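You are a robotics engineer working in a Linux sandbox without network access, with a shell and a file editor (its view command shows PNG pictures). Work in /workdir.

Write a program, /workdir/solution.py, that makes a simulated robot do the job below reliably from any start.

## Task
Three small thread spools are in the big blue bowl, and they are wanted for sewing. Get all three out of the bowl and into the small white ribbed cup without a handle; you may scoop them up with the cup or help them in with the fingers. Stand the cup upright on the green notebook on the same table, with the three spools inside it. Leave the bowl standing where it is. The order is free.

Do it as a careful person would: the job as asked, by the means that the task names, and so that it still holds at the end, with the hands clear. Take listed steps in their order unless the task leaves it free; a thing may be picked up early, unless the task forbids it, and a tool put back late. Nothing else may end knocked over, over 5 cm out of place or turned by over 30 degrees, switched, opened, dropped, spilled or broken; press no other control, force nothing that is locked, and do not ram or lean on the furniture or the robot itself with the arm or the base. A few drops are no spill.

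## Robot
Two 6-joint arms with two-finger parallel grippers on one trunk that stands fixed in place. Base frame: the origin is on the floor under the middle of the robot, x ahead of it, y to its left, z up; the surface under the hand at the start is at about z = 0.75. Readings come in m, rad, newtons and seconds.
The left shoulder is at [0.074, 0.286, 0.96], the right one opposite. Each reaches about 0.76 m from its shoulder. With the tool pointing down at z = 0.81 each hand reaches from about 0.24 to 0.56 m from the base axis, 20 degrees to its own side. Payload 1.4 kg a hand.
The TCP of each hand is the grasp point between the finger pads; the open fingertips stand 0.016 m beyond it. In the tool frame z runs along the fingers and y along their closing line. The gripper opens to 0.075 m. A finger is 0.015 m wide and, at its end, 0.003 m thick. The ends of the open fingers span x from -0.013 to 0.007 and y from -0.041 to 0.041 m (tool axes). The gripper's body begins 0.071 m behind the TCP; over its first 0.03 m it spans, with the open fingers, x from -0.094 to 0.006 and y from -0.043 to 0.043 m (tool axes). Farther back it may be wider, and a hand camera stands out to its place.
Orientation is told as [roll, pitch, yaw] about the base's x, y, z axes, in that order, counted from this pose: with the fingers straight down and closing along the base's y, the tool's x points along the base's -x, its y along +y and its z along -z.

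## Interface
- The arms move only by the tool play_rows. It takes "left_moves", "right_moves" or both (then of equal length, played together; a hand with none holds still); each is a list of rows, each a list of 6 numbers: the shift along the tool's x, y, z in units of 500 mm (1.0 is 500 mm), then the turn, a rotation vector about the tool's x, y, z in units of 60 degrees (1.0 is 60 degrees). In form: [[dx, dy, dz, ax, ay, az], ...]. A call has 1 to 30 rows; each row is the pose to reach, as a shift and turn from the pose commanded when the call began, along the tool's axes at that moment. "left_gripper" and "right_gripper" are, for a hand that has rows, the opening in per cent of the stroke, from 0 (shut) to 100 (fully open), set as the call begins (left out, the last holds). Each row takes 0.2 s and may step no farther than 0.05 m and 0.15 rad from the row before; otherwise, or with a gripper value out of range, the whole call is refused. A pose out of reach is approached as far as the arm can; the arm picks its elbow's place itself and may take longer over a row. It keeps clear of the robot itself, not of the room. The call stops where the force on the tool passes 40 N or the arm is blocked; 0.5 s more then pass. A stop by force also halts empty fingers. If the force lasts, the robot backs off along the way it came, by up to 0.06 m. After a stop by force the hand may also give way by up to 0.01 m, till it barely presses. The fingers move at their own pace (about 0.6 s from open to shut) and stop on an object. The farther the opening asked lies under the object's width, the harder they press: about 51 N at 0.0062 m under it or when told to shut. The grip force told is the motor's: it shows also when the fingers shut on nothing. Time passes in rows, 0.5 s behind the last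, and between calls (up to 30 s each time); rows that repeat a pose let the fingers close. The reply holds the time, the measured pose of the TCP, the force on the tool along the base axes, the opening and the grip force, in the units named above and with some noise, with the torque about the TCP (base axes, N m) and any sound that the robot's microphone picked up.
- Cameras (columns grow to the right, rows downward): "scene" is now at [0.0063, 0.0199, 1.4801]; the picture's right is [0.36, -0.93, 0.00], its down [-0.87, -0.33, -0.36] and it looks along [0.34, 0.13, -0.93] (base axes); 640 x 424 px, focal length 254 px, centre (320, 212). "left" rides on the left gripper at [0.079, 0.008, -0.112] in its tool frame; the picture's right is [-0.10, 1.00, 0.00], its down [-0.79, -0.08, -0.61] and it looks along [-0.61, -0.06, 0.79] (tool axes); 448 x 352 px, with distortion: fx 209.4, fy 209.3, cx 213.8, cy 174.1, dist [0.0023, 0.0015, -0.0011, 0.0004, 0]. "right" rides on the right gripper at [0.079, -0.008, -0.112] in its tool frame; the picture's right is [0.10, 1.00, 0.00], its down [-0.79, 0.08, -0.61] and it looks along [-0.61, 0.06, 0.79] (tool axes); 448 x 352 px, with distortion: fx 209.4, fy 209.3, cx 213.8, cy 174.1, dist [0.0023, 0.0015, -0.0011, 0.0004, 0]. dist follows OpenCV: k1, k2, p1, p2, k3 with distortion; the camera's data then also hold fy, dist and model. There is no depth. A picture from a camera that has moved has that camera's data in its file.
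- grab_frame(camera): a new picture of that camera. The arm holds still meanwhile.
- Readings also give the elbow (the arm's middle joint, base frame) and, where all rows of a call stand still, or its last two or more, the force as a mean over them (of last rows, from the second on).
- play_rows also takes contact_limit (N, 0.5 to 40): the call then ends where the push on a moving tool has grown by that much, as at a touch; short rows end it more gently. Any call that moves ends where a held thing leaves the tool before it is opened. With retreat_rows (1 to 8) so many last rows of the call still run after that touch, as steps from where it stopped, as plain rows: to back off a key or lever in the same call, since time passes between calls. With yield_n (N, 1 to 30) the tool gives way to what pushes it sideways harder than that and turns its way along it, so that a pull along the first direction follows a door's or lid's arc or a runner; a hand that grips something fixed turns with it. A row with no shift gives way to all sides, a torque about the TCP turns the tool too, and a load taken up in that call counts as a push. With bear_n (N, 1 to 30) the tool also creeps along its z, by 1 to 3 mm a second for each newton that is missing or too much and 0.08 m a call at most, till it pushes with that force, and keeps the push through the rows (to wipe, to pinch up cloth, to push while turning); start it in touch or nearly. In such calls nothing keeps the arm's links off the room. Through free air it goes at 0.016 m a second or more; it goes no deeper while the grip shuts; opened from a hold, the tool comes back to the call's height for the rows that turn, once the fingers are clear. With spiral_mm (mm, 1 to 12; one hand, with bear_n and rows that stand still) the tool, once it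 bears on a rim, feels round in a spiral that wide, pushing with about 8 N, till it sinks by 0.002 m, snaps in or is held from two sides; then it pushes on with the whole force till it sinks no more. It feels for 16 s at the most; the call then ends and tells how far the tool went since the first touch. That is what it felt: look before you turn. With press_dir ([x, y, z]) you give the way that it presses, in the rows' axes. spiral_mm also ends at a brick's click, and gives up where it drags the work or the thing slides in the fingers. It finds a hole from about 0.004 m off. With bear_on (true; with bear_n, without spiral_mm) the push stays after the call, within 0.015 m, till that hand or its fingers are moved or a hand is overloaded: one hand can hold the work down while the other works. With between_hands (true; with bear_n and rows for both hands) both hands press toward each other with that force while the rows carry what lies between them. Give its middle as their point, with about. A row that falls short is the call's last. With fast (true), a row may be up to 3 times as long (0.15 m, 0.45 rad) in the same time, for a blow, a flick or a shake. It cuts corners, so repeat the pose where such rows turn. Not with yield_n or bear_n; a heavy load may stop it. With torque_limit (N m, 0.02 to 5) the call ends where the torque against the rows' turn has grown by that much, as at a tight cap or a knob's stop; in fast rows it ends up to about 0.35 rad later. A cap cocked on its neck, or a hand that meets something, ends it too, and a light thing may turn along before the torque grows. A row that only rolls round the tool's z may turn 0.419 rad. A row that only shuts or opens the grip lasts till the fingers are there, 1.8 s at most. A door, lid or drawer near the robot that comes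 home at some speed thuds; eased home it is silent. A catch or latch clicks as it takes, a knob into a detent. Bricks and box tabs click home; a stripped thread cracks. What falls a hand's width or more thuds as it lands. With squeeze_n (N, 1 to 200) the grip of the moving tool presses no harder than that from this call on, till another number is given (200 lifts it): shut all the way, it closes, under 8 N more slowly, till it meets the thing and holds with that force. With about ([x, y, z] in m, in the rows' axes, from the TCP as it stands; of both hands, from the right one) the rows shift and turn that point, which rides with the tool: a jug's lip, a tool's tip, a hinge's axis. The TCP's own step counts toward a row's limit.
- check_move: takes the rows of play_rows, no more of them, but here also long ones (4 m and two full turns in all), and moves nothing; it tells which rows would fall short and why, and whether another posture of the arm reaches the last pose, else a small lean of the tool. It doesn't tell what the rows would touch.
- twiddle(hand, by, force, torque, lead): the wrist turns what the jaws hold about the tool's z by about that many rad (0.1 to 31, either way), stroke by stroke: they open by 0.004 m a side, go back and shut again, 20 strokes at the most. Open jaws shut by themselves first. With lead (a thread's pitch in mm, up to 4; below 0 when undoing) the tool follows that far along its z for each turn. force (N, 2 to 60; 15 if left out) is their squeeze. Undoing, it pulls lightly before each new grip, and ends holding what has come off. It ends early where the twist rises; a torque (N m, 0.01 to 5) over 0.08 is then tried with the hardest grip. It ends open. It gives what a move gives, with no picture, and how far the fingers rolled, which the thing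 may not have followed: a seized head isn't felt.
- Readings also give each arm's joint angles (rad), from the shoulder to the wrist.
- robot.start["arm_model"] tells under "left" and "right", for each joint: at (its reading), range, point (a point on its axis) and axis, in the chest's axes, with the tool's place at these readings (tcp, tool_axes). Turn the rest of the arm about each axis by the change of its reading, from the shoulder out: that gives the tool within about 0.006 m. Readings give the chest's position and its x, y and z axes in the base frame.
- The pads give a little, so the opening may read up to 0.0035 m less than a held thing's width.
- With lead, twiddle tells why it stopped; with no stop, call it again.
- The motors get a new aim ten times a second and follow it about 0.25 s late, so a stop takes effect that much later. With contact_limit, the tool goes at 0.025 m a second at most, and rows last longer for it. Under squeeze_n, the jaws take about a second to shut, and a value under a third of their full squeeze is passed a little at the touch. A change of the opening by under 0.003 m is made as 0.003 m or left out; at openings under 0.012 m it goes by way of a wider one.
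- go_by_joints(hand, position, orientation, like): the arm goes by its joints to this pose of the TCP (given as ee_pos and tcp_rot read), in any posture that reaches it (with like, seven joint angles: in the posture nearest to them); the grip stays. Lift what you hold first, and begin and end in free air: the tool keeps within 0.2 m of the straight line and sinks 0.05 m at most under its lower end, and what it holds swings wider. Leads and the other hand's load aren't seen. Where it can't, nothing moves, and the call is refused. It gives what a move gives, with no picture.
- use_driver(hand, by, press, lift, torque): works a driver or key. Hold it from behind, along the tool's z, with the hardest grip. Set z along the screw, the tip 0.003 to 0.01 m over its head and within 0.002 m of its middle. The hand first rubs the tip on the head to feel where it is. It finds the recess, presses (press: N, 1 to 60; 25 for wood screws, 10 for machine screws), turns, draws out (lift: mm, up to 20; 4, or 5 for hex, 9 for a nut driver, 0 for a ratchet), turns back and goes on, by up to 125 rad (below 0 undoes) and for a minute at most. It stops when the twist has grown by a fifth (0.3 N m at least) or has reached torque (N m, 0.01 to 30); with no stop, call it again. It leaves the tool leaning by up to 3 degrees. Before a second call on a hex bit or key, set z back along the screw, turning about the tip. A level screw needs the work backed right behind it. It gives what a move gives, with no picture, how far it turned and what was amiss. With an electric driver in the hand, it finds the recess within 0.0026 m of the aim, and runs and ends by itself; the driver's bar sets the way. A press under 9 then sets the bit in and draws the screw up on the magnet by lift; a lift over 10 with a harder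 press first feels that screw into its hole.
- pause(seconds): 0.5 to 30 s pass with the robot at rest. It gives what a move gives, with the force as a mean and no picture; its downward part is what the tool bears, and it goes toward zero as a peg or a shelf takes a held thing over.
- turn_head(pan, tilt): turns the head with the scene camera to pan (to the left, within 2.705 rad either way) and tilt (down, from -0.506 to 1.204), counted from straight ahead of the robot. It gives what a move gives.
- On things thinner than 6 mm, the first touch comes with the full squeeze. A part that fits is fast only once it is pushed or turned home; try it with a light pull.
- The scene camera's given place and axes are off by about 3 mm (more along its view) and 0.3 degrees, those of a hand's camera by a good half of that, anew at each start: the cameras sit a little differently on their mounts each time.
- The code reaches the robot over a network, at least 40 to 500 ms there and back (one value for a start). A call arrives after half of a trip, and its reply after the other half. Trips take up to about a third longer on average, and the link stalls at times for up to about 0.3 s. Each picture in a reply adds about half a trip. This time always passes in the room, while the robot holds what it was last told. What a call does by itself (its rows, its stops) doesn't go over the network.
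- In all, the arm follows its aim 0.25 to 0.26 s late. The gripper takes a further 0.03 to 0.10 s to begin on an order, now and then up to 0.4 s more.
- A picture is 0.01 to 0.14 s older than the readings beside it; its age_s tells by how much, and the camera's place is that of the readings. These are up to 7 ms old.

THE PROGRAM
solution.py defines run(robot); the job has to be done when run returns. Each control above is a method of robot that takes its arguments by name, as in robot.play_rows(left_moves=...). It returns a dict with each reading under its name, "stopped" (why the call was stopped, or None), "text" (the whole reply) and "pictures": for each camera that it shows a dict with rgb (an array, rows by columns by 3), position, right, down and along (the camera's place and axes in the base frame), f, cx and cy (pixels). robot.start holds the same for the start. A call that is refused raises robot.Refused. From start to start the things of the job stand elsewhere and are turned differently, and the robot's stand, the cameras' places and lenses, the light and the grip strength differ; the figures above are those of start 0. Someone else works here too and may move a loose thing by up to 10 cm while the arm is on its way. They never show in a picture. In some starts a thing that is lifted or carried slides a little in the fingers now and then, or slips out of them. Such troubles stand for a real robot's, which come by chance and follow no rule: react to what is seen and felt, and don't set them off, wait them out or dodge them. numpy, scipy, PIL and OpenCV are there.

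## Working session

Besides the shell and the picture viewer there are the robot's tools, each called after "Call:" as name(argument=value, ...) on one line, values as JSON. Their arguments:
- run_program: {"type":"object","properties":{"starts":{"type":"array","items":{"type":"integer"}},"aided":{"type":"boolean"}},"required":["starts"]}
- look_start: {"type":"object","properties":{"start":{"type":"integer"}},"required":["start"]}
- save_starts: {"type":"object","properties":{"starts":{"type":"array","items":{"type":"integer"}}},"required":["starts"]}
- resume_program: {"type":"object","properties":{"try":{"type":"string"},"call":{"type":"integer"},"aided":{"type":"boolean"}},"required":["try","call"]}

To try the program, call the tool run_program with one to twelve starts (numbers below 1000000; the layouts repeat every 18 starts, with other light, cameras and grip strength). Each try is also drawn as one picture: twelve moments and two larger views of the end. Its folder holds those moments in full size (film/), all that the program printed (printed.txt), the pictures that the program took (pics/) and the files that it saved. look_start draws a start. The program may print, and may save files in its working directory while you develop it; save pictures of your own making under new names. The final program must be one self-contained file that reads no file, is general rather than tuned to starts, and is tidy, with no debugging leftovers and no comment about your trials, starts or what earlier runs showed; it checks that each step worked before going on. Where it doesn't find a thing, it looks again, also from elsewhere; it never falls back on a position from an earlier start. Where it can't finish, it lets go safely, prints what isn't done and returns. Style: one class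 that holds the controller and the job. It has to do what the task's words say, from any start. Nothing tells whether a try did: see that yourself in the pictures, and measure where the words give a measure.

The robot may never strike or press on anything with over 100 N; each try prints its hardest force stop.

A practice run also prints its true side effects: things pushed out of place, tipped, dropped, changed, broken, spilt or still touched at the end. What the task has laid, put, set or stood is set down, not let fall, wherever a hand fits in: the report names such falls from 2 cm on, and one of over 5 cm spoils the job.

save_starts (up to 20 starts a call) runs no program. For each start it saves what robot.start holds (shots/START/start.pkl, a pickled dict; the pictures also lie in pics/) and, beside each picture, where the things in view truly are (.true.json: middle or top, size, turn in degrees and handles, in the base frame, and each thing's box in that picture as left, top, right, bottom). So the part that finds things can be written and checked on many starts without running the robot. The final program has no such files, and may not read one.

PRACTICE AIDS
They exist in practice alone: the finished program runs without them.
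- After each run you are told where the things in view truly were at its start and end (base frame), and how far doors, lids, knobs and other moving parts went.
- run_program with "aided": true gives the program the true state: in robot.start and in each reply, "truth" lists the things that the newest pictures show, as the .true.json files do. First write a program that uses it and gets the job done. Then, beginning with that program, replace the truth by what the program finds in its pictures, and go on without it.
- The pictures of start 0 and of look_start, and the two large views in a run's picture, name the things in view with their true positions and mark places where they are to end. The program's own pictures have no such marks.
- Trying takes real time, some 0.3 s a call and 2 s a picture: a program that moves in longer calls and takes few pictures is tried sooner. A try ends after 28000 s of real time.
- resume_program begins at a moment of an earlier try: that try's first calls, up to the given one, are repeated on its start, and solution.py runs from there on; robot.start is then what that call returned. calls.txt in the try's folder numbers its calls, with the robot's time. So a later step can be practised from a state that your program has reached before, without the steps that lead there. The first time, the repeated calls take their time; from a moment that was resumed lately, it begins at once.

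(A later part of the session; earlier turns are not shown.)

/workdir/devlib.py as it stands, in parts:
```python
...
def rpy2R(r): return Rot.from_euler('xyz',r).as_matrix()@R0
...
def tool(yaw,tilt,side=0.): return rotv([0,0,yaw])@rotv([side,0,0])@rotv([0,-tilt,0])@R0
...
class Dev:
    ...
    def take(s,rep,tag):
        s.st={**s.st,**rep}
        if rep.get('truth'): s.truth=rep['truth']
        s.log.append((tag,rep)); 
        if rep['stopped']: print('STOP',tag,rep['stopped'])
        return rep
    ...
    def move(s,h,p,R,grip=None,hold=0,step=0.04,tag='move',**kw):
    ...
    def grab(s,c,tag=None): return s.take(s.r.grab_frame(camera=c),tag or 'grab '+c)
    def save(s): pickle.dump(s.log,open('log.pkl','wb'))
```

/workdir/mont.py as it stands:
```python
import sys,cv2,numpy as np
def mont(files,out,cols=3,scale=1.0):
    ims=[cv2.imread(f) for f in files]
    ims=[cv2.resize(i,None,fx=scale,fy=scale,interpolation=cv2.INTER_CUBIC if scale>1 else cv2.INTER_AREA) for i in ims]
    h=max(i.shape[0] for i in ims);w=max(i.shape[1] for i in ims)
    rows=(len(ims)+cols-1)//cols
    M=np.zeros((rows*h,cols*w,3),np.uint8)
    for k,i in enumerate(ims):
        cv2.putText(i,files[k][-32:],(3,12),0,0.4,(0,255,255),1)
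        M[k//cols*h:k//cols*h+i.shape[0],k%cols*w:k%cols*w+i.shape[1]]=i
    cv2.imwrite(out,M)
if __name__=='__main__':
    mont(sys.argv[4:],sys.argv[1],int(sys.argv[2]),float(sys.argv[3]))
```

View /workdir/runs/002_start0/film.png

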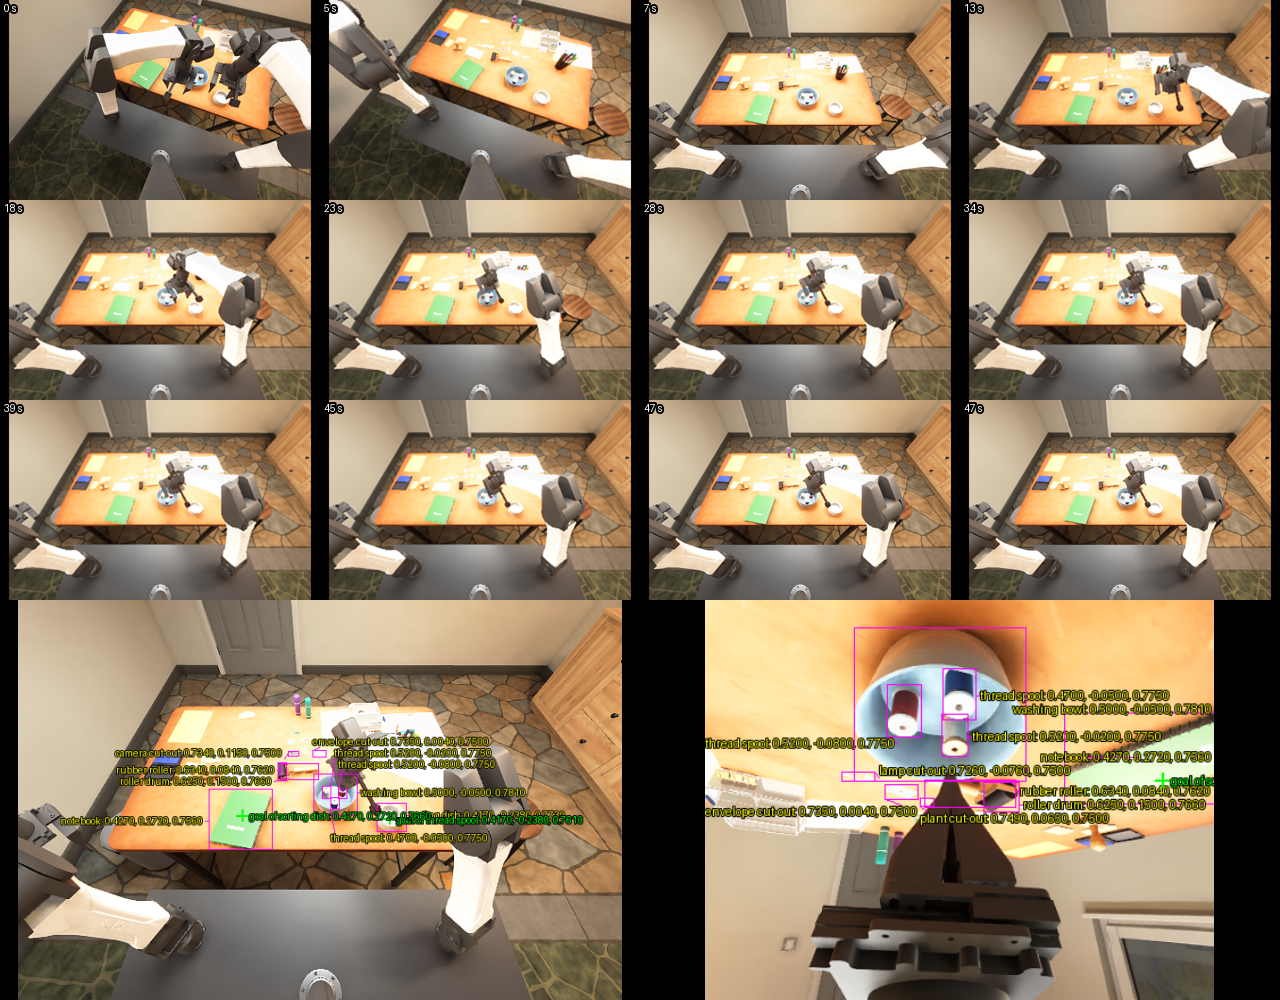

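View /tmp/m.png

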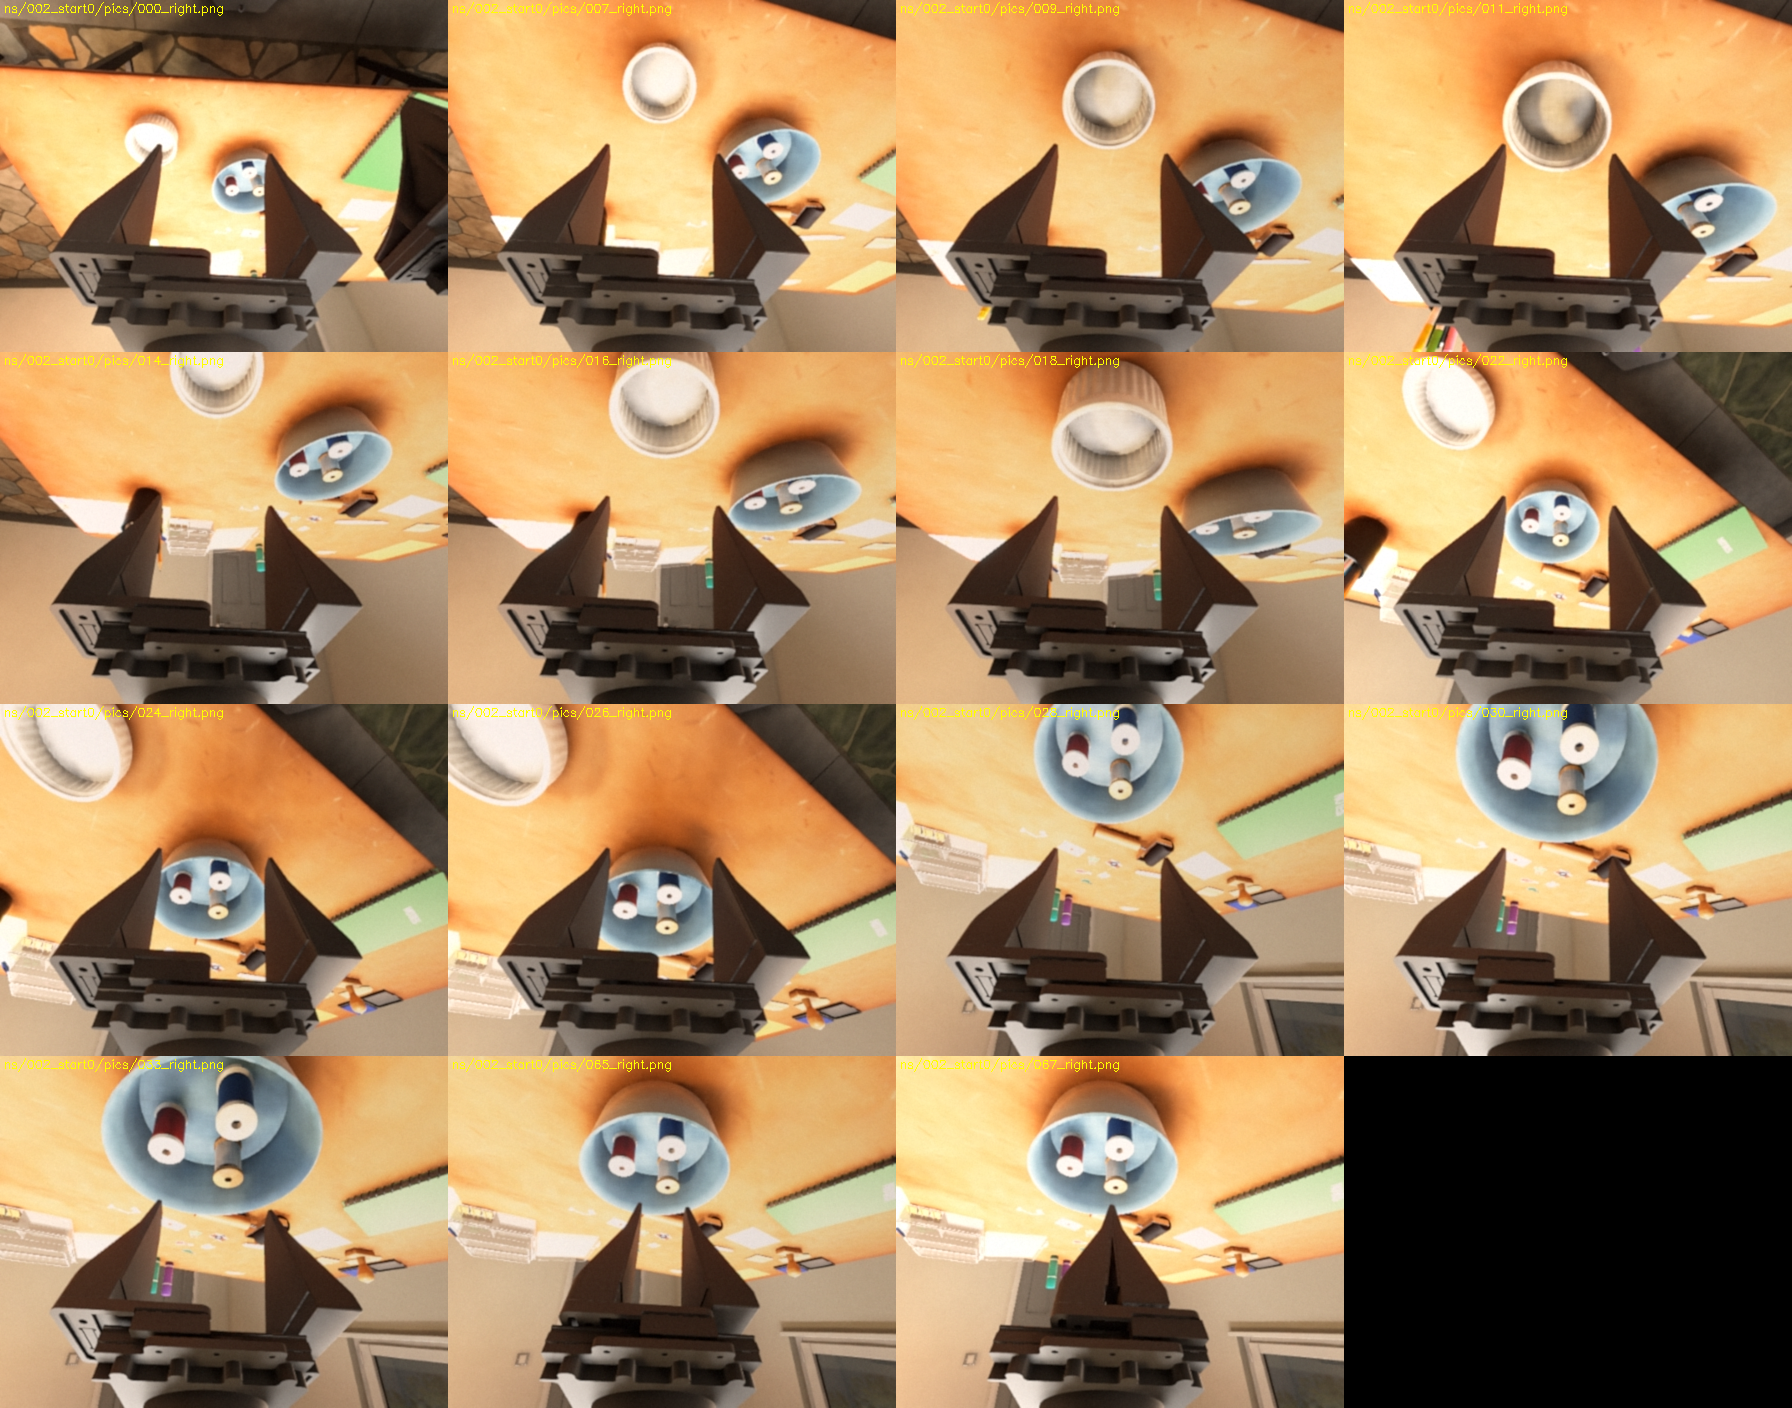

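```bash
cd /workdir; cat > ov.py <<'E'
import numpy as np,cv2,pickle,sys
from devlib import *
def proj(c,P):
    d=np.asarray(P)-c['position']; z=d@c['along']
    return np.stack([c['cx']+c['f']*(d@c['right'])/z,c['cy']+c.get('fy',c['f'])*(d@c['down'])/z],-1)
def circ(c,r,n=72):
    a=np.linspace(0,2*np.pi,n); return np.array(c)+r*np.stack([np.cos(a),np.sin(a),0*a],1)
def draw(im,uv,s,col): cv2.polylines(im,[np.round(((uv+0.5)*s-0.5)*16).astype(np.int32)],False,col,1,cv2.LINE_AA,4)
def overlay(c,things,s=2):
    im=cv2.resize(c['rgb'][...,::-1].copy(),None,fx=s,fy=s,interpolation=cv2.INTER_CUBIC)
    for t in things:
        if t['name'] in('thread spool','sorting dish','washing bowl'):
            draw(im,proj(c,circ(t['centre'][:2]+[t['foot_top_z'][1]],t['size'][0]/2)),s,(0,255,0))
    return im
if __name__=='__main__':
    log=pickle.load(open(sys.argv[1]+'/log.pkl','rb'))
    ims=[]
    for tag,rep in log:
        for k,c in rep.get('pictures',{}).items():
            if k!='scene': ims.append(overlay(c,rep['truth'],1.4))
    ims=[ims[i] for i in (0,2,5,6,8,11)]
    cv2.imwrite('/tmp/m.png',np.vstack([np.hstack(ims[:3]),np.hstack(ims[3:])]))
E
python3 ov.py runs/002_start0; python3 - <<'E'
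import cv2,numpy as np
a=cv2.imread('/workdir/runs/002_start0/pics/005_scene.png')[80:300,100:560]
b=cv2.imread('/workdir/runs/002_start0/pics/011_right.png')[40:190,140:290]
c=cv2.imread('/workdir/runs/002_start0/pics/018_right.png')[0:150,140:290]
d=cv2.imread('/workdir/runs/002_start0/pics/033_right.png')[0:150,135:285]
a=cv2.resize(a,(1800,861),interpolation=cv2.INTER_CUBIC)
r=np.hstack([cv2.resize(x,(600,600),interpolation=cv2.INTER_CUBIC) for x in (b,c,d)])
cv2.imwrite('/tmp/m2.png',np.vstack([a,r]))
E
```

```text
(no output)
```

View /tmp/m.png

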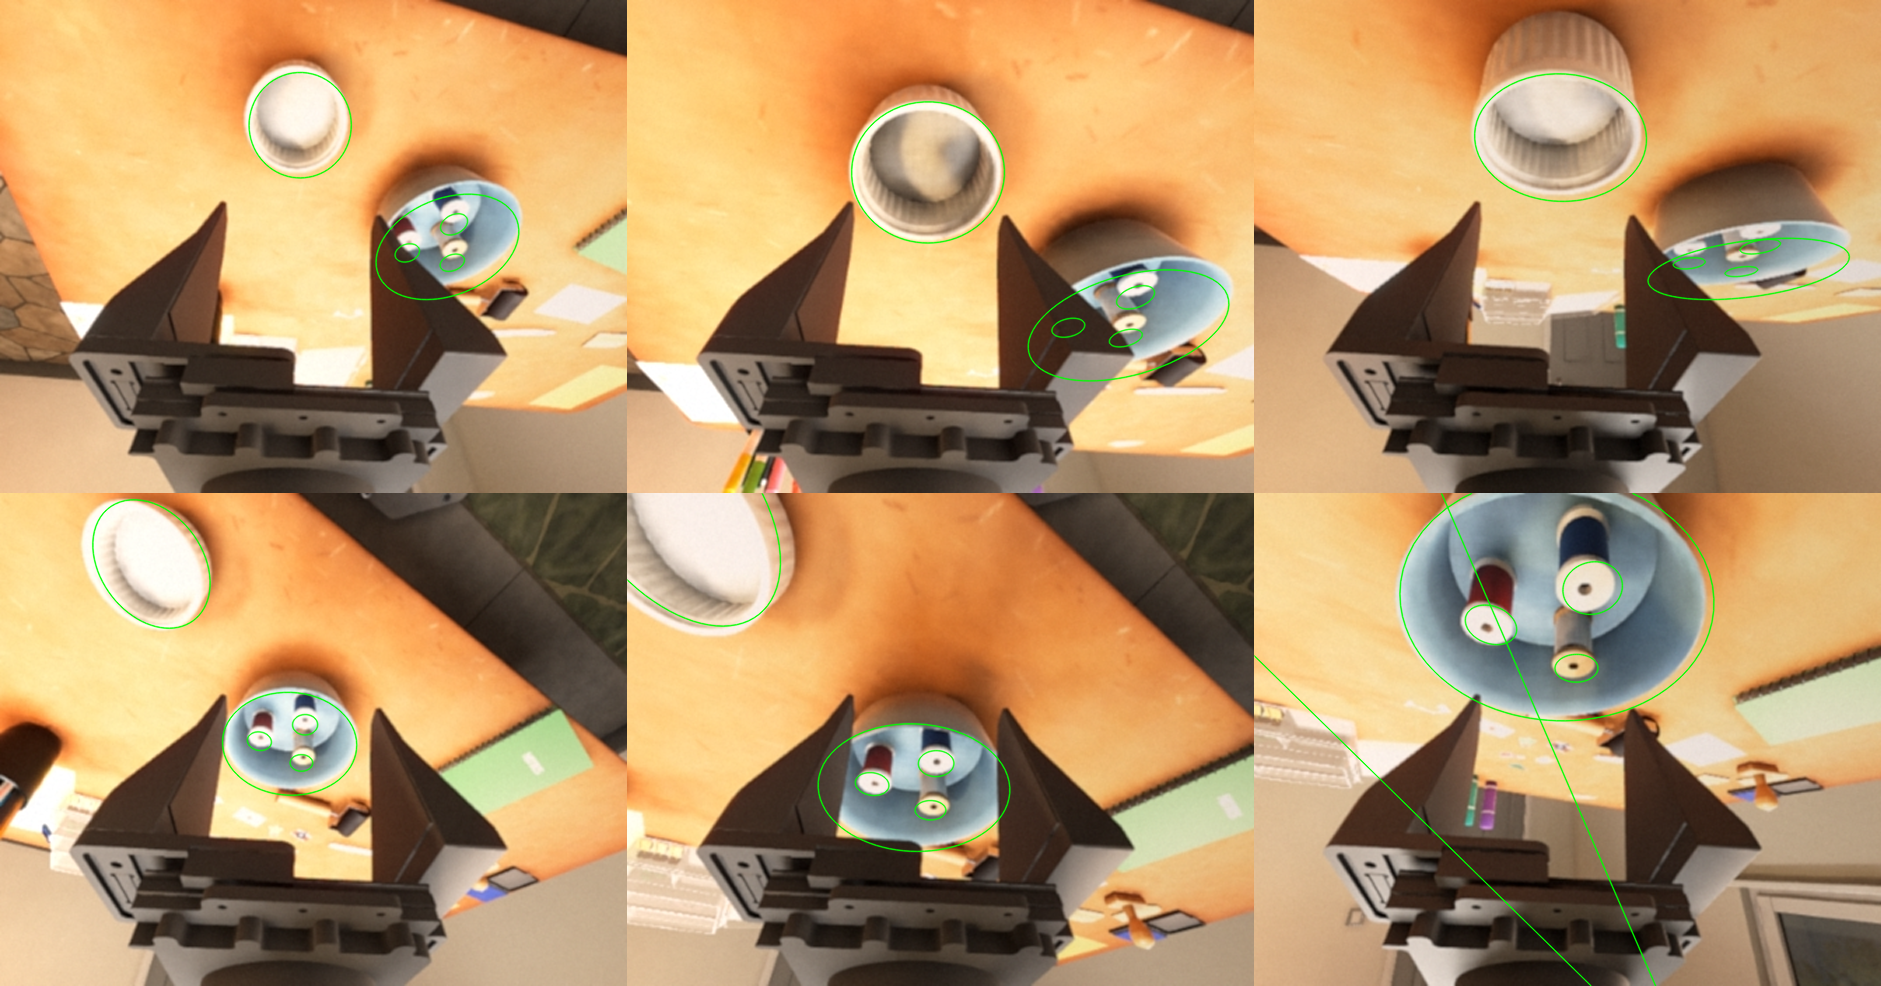

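View /tmp/m2.png

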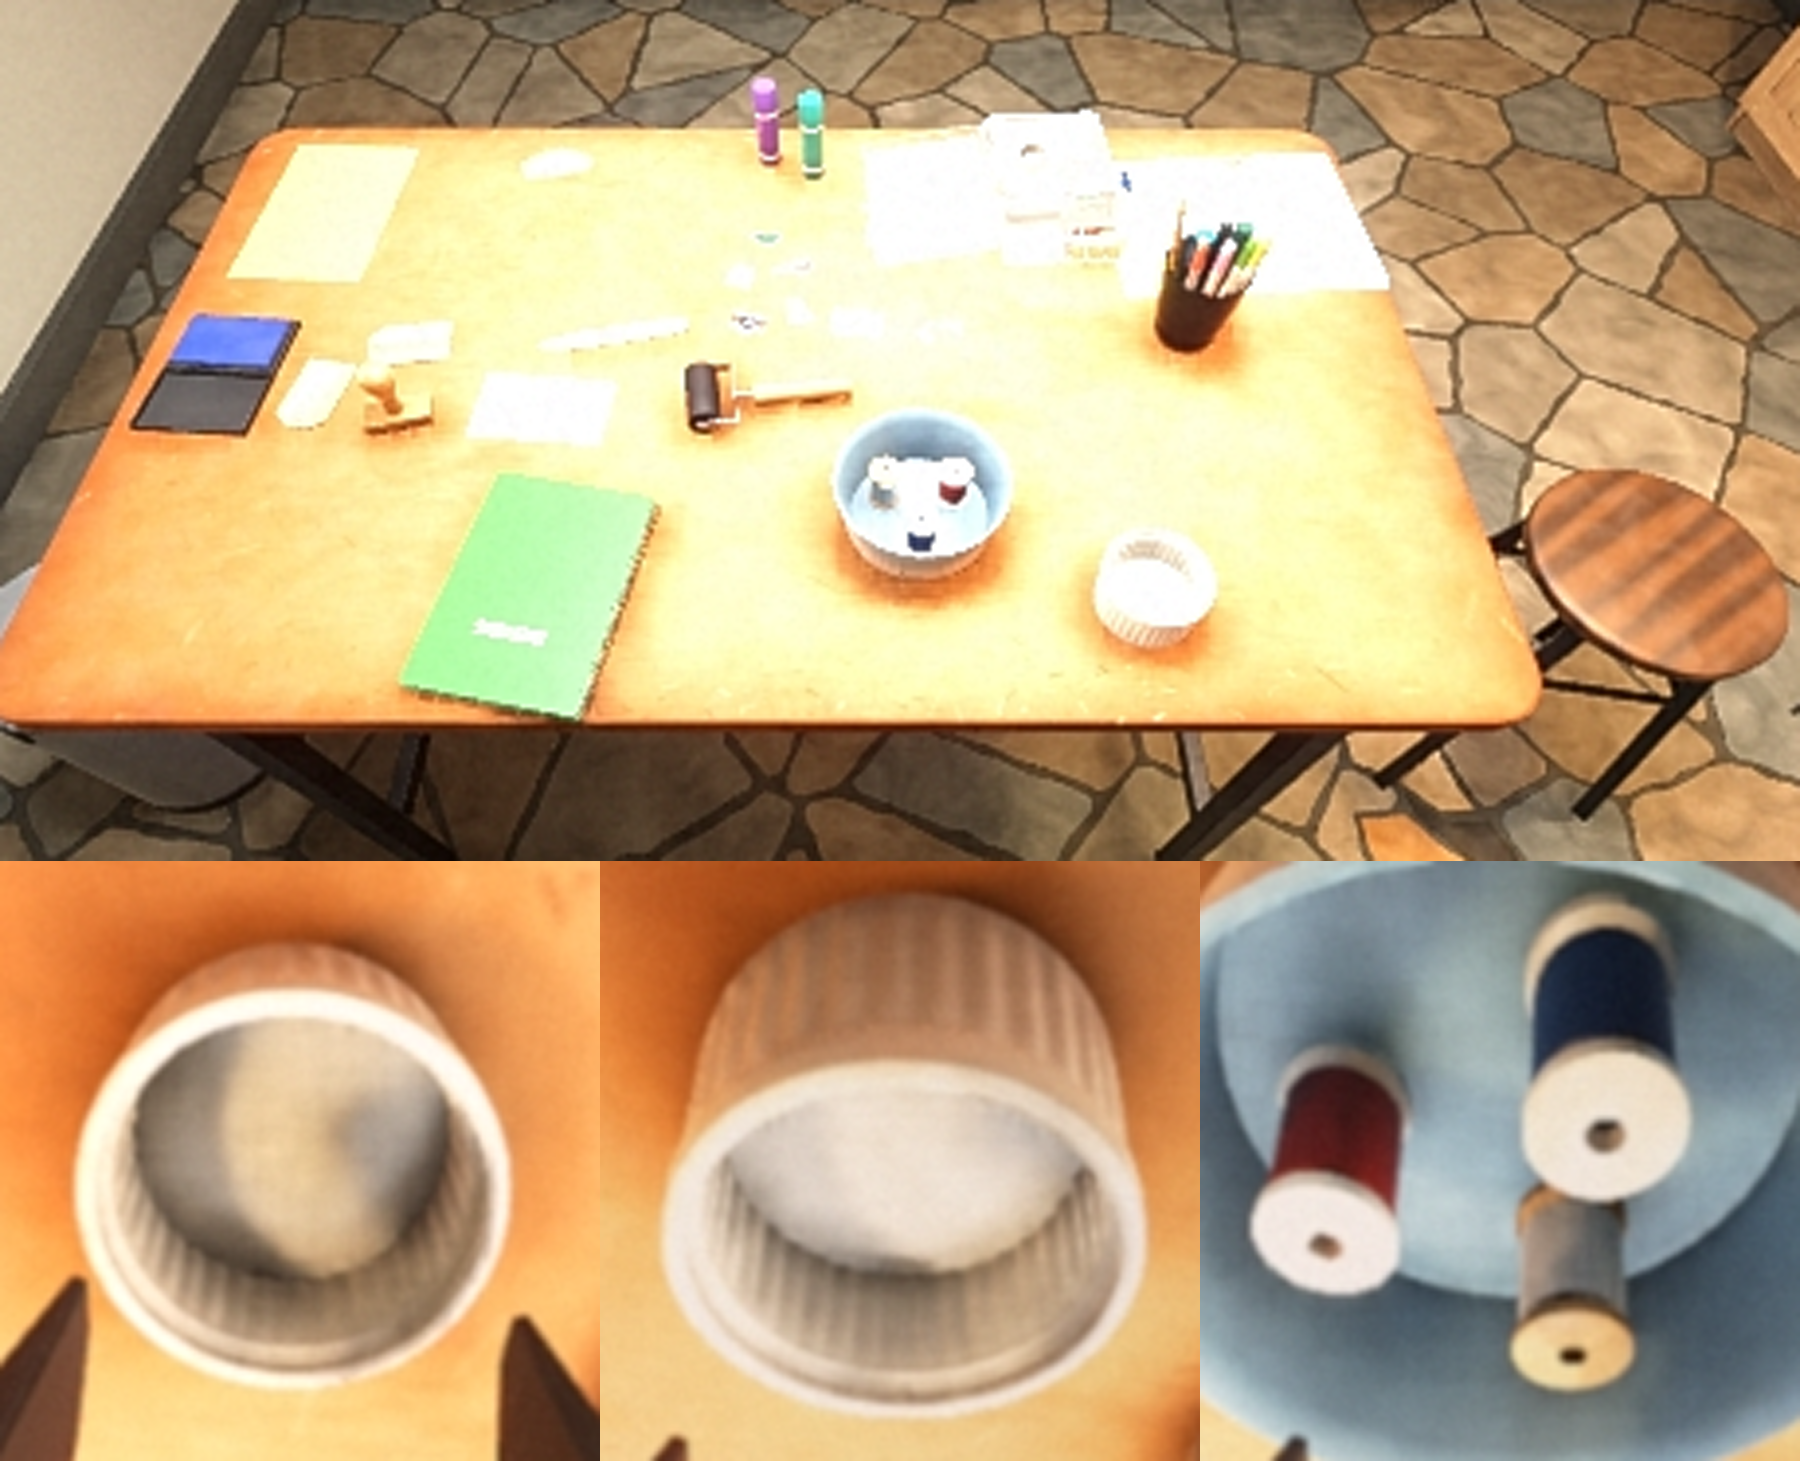

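```bash
cd /workdir; cat > e2.py <<'E'
def run(robot):
    d=Dev(robot)
    try:
        d.move('left',[0.2,0.52,1.0],tool(1.0,0))
        d.move('right',[0.2,-0.52,1.0],tool(-1.0,0))
        for pan,tilt in ((0,1.2),(0,0.95),(0,0.7),(0,0.5),(0.5,0.7)):
            d.take(robot.turn_head(pan=pan,tilt=tilt),'head'); d.grab('scene')
        if abs(robot.start['left_ee_pos'][0]-0.2667)<2e-4:
            d.move('right',[0.35,-0.05,0.87],tool(0,0),grip=40)
            d.move('left',[0.37,0.09,0.95],tool(-1.57,0.8))
            d.grab('left')
            d.move('right',[0.39,-0.08,0.87],tool(1.57,0))
            d.grab('left')
            d.move('right',[0.39,-0.08,0.87],tool(1.57,0),grip=100,hold=2)
            d.grab('left')
    finally:
        d.save()
E
cat devlib.py e2.py > solution.py
```

```text
(no output)
```

Call:
run_program(starts=[0,1,16,17], aided=true)

```text
start 0: the program ran to its end; ended at 26 s after 19 calls; force stops 0; side effects: none; picture: runs/003_start0/film.png
truly, at the start (base frame, m): thread spool middle [0.52, -0.08, 0.775], turned 90.0 degrees; sorting dish middle [0.417, -0.238, 0.773], turned 96.0 degrees; thread spool middle [0.52, -0.02, 0.775], turned 90.0 degrees; thread spool middle [0.47, -0.05, 0.775], turned 90.0 degrees; notebook middle [0.427, 0.272, 0.756], turned 79.0 degrees; washing bowl middle [0.5, -0.05, 0.781], turned 90.0 degrees; rubber roller middle [0.634, 0.084, 0.762], turned 98.0 degrees; roller drum middle [0.625, 0.15, 0.766], turned to 0.6 degrees (shut 0.0, open 360.0); felt pen cap middle [0.681, -0.315, 0.888], turned -141.0 degrees; felt pen cap middle [0.681, -0.334, 0.894], turned -91.0 degrees
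truly, at the end (base frame, m): thread spool middle [0.52, -0.08, 0.775], turned 90.0 degrees; sorting dish middle [0.417, -0.238, 0.773], turned 96.0 degrees; thread spool middle [0.52, -0.02, 0.775], turned 90.0 degrees; thread spool middle [0.47, -0.05, 0.775], turned 90.0 degrees; notebook middle [0.427, 0.272, 0.756], turned 79.0 degrees; washing bowl middle [0.5, -0.05, 0.781], turned 90.0 degrees; rubber roller middle [0.634, 0.084, 0.762], turned 98.0 degrees; roller drum middle [0.625, 0.15, 0.766], turned to 0.6 degrees (shut 0.0, open 360.0); lamp cut-out middle [0.726, -0.076, 0.75], its own corners [[0.736, -0.103, 0.75], [0.739, -0.071, 0.75], [0.708, -0.064, 0.75], [0.721, -0.1, 0.75]], 100% lying open; gel pen cap middle [0.692, -0.297, 0.882], turned 172.0 degrees; felt pen cap middle [0.681, -0.315, 0.888], turned -141.0 degrees; ballpoint pen cap middle [0.706, -0.287, 0.876], turned 127.0 degrees; felt pen middle [0.69, -0.316, 0.827], turned -141.0 degrees; felt pen cap middle [0.681, -0.334, 0.894], turned -91.0 degrees; ballpoint pen middle [0.709, -0.294, 0.821], turned 127.0 degrees; felt pen middle [0.69, -0.331, 0.83], turned -91.0 degrees
truly, parts that move: roller drum turns from 0 (shut) to 360 (open) degrees: 0.6 at the start, 0.6 to 0.6 on the way, 0.6 at the end
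move left t 3.0 cmd [0.2  0.52 1.  ] err mm [-1.7 -1.1 -1.1] deg [0.1 0.4 0.2] F [-2.7, -6.0, -4.8] w 0.075 0.0 []
move right t 5.5 cmd [ 0.2  -0.52  1.  ] err mm [-4.   2.5 -1.2] deg [0.1 0.2 0.1] F [-2.0, 4.5, -2.6] w 0.075 0.0 []
move right t 15.3 cmd [ 0.35 -0.05  0.87] err mm [-0.4 -2.4  2. ] deg [ 0.3 -0.1 -0.3] F [-6.7, -5.4, -0.2] w 0.0302 0.0 []
move left t 20.3 cmd [0.37 0.09 0.95] err mm [-3.7  3.4 -1. ] deg [0.6 0.8 0.7] F [-7.6, 1.7, -2.4] w 0.075 0.1 []
move right t 23.9 cmd [ 0.39 -0.08  0.87] err mm [-0.8 -1.6 -4.9] deg [-0.4  0.6 -0.6] F [-1.4, -1.5, -0.4] w 0.0302 0.0 []
move right t 25.6 cmd [ 0.39 -0.08  0.87] err mm [-0.2 -1.1 -5. ] deg [-0.3  0.4 -0.5] F [2.1, 1.9, -2.0] w 0.0748 0.1 []

start 1: the program ran to its end; ended at 12 s after 12 calls; force stops 0; side effects: none; picture: runs/003_start1/film.png
truly, at the start (base frame, m): thread spool middle [0.57, -0.08, 0.775], turned 90.0 degrees; sorting dish middle [0.593, -0.321, 0.773], turned 141.0 degrees; thread spool middle [0.57, -0.02, 0.775], turned 90.0 degrees; thread spool middle [0.52, -0.05, 0.775], turned 90.0 degrees; notebook middle [0.465, 0.27, 0.756], turned -141.0 degrees; washing bowl middle [0.55, -0.05, 0.781], turned 90.0 degrees; roller drum middle [0.675, 0.15, 0.766], turned to 0.6 degrees (shut 0.0, open 360.0); rubber roller middle [0.684, 0.084, 0.762], turned 98.0 degrees; felt pen cap middle [0.732, -0.315, 0.888], turned -141.0 degrees; felt pen cap middle [0.731, -0.333, 0.894], turned -91.0 degrees; gel pen cap middle [0.742, -0.297, 0.882], turned 172.0 degrees
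truly, at the end (base frame, m): thread spool middle [0.57, -0.08, 0.775], turned 90.0 degrees; sorting dish middle [0.593, -0.321, 0.773], turned 141.0 degrees; thread spool middle [0.57, -0.02, 0.775], turned 90.0 degrees; thread spool middle [0.52, -0.05, 0.775], turned 90.0 degrees; notebook middle [0.465, 0.27, 0.756], turned -141.0 degrees
truly, parts that move: roller drum turns from 0 (shut) to 360 (open) degrees: 0.6 at the start, 0.6 to 0.6 on the way, 0.6 at the end
move left t 2.8 cmd [0.2  0.52 1.  ] err mm [-2.7 -1.6 -0.5] deg [0.5 0.2 0.1] F [-3.1, -5.5, -3.3] w 0.075 0.1 []
move right t 5.2 cmd [ 0.2  -0.52  1.  ] err mm [-1.1  1.5  0.7] deg [-0.1  0.1 -0.3] F [-2.9, 5.7, -4.2] w 0.075 0.0 []

start 16: the program ran to its end; ended at 15 s after 12 calls; force stops 0; side effects: none; picture: runs/003_start16/film.png
truly, at the start (base frame, m): thread spool middle [0.47, -0.08, 0.775], turned 90.0 degrees; sorting dish middle [0.465, -0.285, 0.773], turned 0.0 degrees; thread spool middle [0.47, -0.02, 0.775], turned 90.0 degrees; thread spool middle [0.42, -0.05, 0.775], turned 90.0 degrees; notebook middle [0.385, 0.297, 0.756], turned 140.0 degrees; washing bowl middle [0.45, -0.05, 0.781], turned 90.0 degrees; felt pen cap middle [0.632, -0.315, 0.888], turned -141.0 degrees; rubber roller middle [0.584, 0.084, 0.762], turned 98.0 degrees; roller drum middle [0.575, 0.15, 0.766], turned to 0.6 degrees (shut 0.0, open 360.0); gel pen cap middle [0.642, -0.297, 0.882], turned 172.0 degrees; felt pen cap middle [0.631, -0.333, 0.894], turned -91.0 degrees; ballpoint pen cap middle [0.656, -0.287, 0.876], turned 128.0 degrees; felt pen cap middle [0.642, -0.35, 0.886], turned -41.0 degrees; felt pen middle [0.641, -0.316, 0.827], turned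 -141.0 degrees; felt pen middle [0.64, -0.331, 0.83], turned -91.0 degrees; permanent marker cap middle [0.67, -0.323, 0.877], turned 90.0 degrees
truly, at the end (base frame, m): thread spool middle [0.47, -0.08, 0.775], turned 90.0 degrees; sorting dish middle [0.465, -0.285, 0.773], turned 0.0 degrees; thread spool middle [0.47, -0.02, 0.775], turned 90.0 degrees; thread spool middle [0.42, -0.05, 0.775], turned 90.0 degrees; notebook middle [0.385, 0.297, 0.756], turned 140.0 degrees; rubber stamp middle [0.56, 0.435, 0.789], turned 105.0 degrees
truly, parts that move: roller drum turns from 0 (shut) to 360 (open) degrees: 0.6 at the start, 0.6 to 0.6 on the way, 0.6 at the end
move left t 3.2 cmd [0.2  0.52 1.  ] err mm [-1.6 -1.4  0.4] deg [ 0.3 -0.2  0.3] F [-1.3, -2.9, -1.9] w 0.0749 0.0 []
move right t 6.0 cmd [ 0.2  -0.52  1.  ] err mm [-0.3  1.7  0.2] deg [-0.3  0.1 -0.1] F [-2.7, 6.6, -3.5] w 0.0749 0.1 []

start 17: the program ran to its end; ended at 14 s after 12 calls; force stops 0; side effects: none; picture: runs/003_start17/film.png
truly, at the start (base frame, m): thread spool middle [0.57, -0.08, 0.775], turned 90.0 degrees; sorting dish middle [0.557, -0.27, 0.773], turned -80.0 degrees; thread spool middle [0.57, -0.02, 0.775], turned 90.0 degrees; thread spool middle [0.52, -0.05, 0.775], turned 90.0 degrees; notebook middle [0.455, 0.167, 0.756], turned 24.0 degrees; washing bowl middle [0.55, -0.05, 0.781], turned 90.0 degrees; felt pen cap middle [0.731, -0.315, 0.888], turned -141.0 degrees; felt pen cap middle [0.731, -0.334, 0.894], turned -91.0 degrees; gel pen cap middle [0.742, -0.297, 0.882], turned 172.0 degrees; felt pen cap middle [0.742, -0.351, 0.886], turned -41.0 degrees; ballpoint pen cap middle [0.756, -0.287, 0.876],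 turned 127.0 degrees; felt pen middle [0.74, -0.316, 0.827], turned -141.0 degrees; felt pen middle [0.74, -0.331, 0.83], turned -91.0 degrees; permanent marker cap middle [0.77, -0.324, 0.877], turned 90.0 degrees
truly, at the end (base frame, m): thread spool middle [0.57, -0.08, 0.775], turned 90.0 degrees; sorting dish middle [0.557, -0.27, 0.773], turned -80.0 degrees; thread spool middle [0.57, -0.02, 0.775], turned 90.0 degrees; thread spool middle [0.52, -0.05, 0.775], turned 90.0 degrees; notebook middle [0.455, 0.167, 0.756], turned 24.0 degrees
move left t 3.0 cmd [0.2  0.52 1.  ] err mm [-0.3 -1.8 -1.5] deg [ 0.3  0.1 -0.1] F [-2.0, -6.2, -2.9] w 0.075 0.0 []
move right t 5.5 cmd [ 0.2  -0.52  1.  ] err mm [-0.9  2.3 -2.1] deg [-0.3 -0.1 -0. ] F [-2.8, 4.7, -2.0] w 0.075 0.1 []
```

```bash
cd /workdir; python3 mont.py /tmp/m.png 5 0.6 $(for s in 0 1 16 17; do ls runs/003_start$s/pics/*scene.png | tail -n +2; done); python3 mont.py /tmp/m2.png 3 1.4 $(ls runs/003_start0/pics/*left.png | tail -n +2)
```

```text
(no output)
```

View /tmp/m.png

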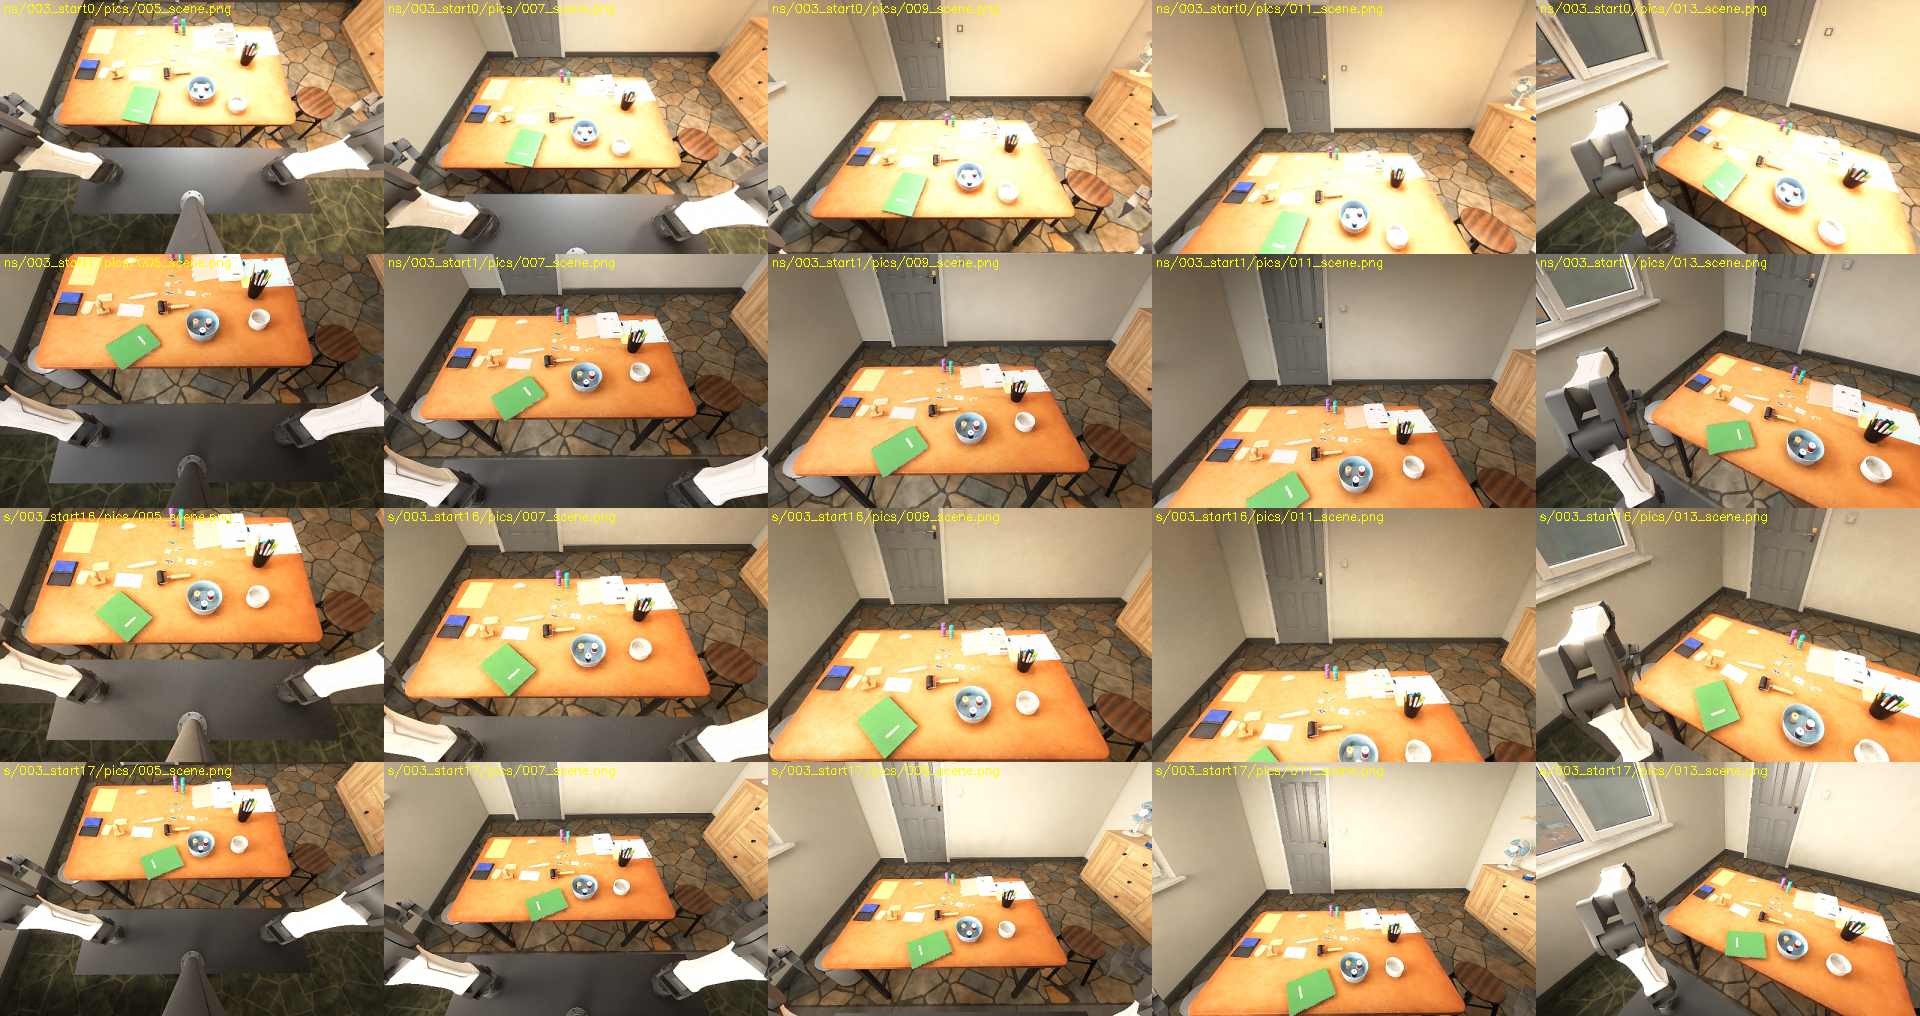

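View /tmp/m2.png

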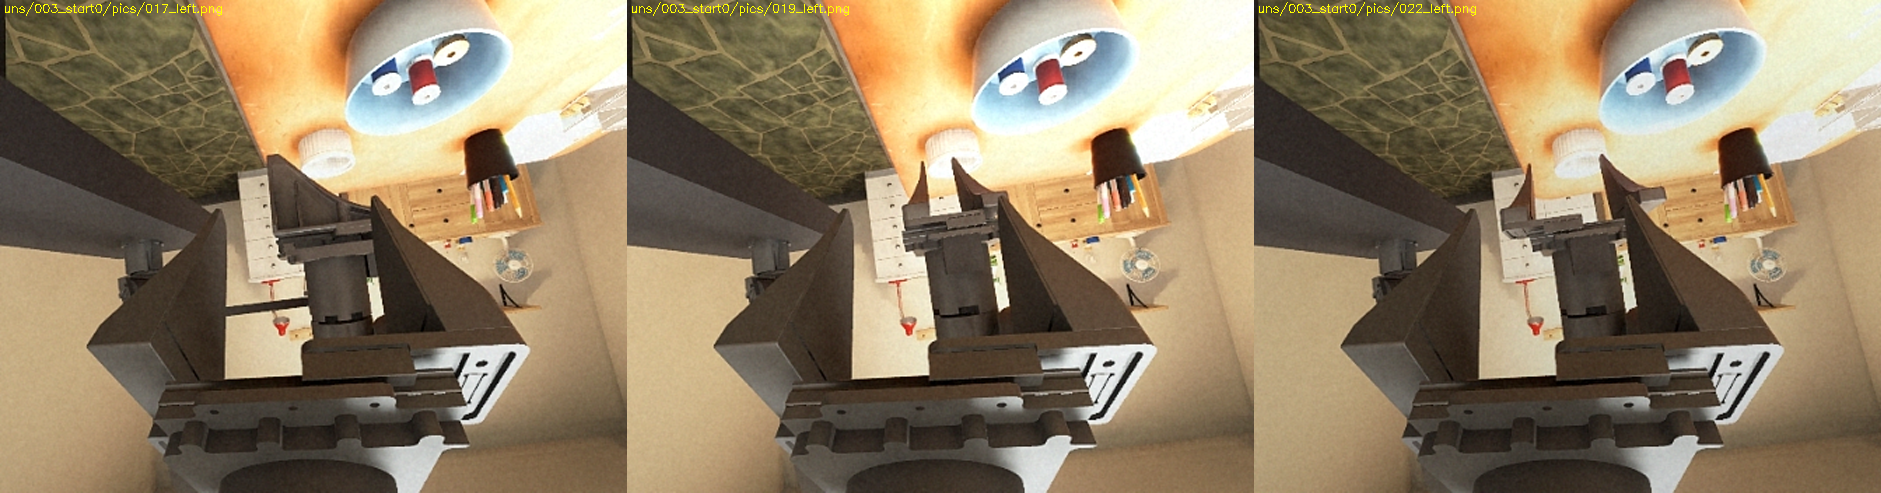

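```bash
cd /workdir; python3 - <<'E'
import pickle,numpy as np,cv2
from ov import *
log=pickle.load(open('runs/003_start0/log.pkl','rb'))
L=[r for t,r in log if 'left' in r['pictures']]
out=[]
for r,ax,off in ((L[0],0,[0,0.017,0]),(L[1],1,[0,0,0])):
    c=r['pictures']['left']; p=np.array(r['right_ee_pos']);R=rpy2R(r['right_tcp_rot'])
    u,v=np.meshgrid(np.arange(-0.11,0.07,0.0002) if ax==0 else np.arange(-0.09,0.09,0.0002),np.arange(-0.12,0.04,0.0002))
    P=np.zeros(u.shape+(3,));P[...,ax]=u;P[...,2]=v;P+=off
    uv=proj(c,P@R.T+p).astype(np.float32)
    im=cv2.remap(c['rgb'][...,::-1].copy(),uv[...,0],uv[...,1],cv2.INTER_CUBIC)
    im=(255*(im/255.)**0.7).astype(np.uint8)
    for k in range(0,900,50): im[::4,k]=(0,255,0)
    for k in range(0,800,50): im[k,::4]=(0,255,0)
    out.append(im[:800,:900])
cv2.imwrite('/tmp/m.png',np.hstack(out))
# finger tips in own camera
c=L[0]['pictures']['left'];p=np.array(L[0]['left_ee_pos']);R=rpy2R(L[0]['left_tcp_rot'])
print(R.T@(c['position']-p),R.T@c['right'],R.T@c['down'],R.T@c['along'])
for x in (-0.013,0.007):
  for y in (-0.0375,0.0375): print(x,y,proj(c,R@[x,y,0.016]+p))
E
```

```text
Traceback (most recent call last):
  File "<stdin>", line 7, in <module>
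KeyError: 'right_ee_pos'
```

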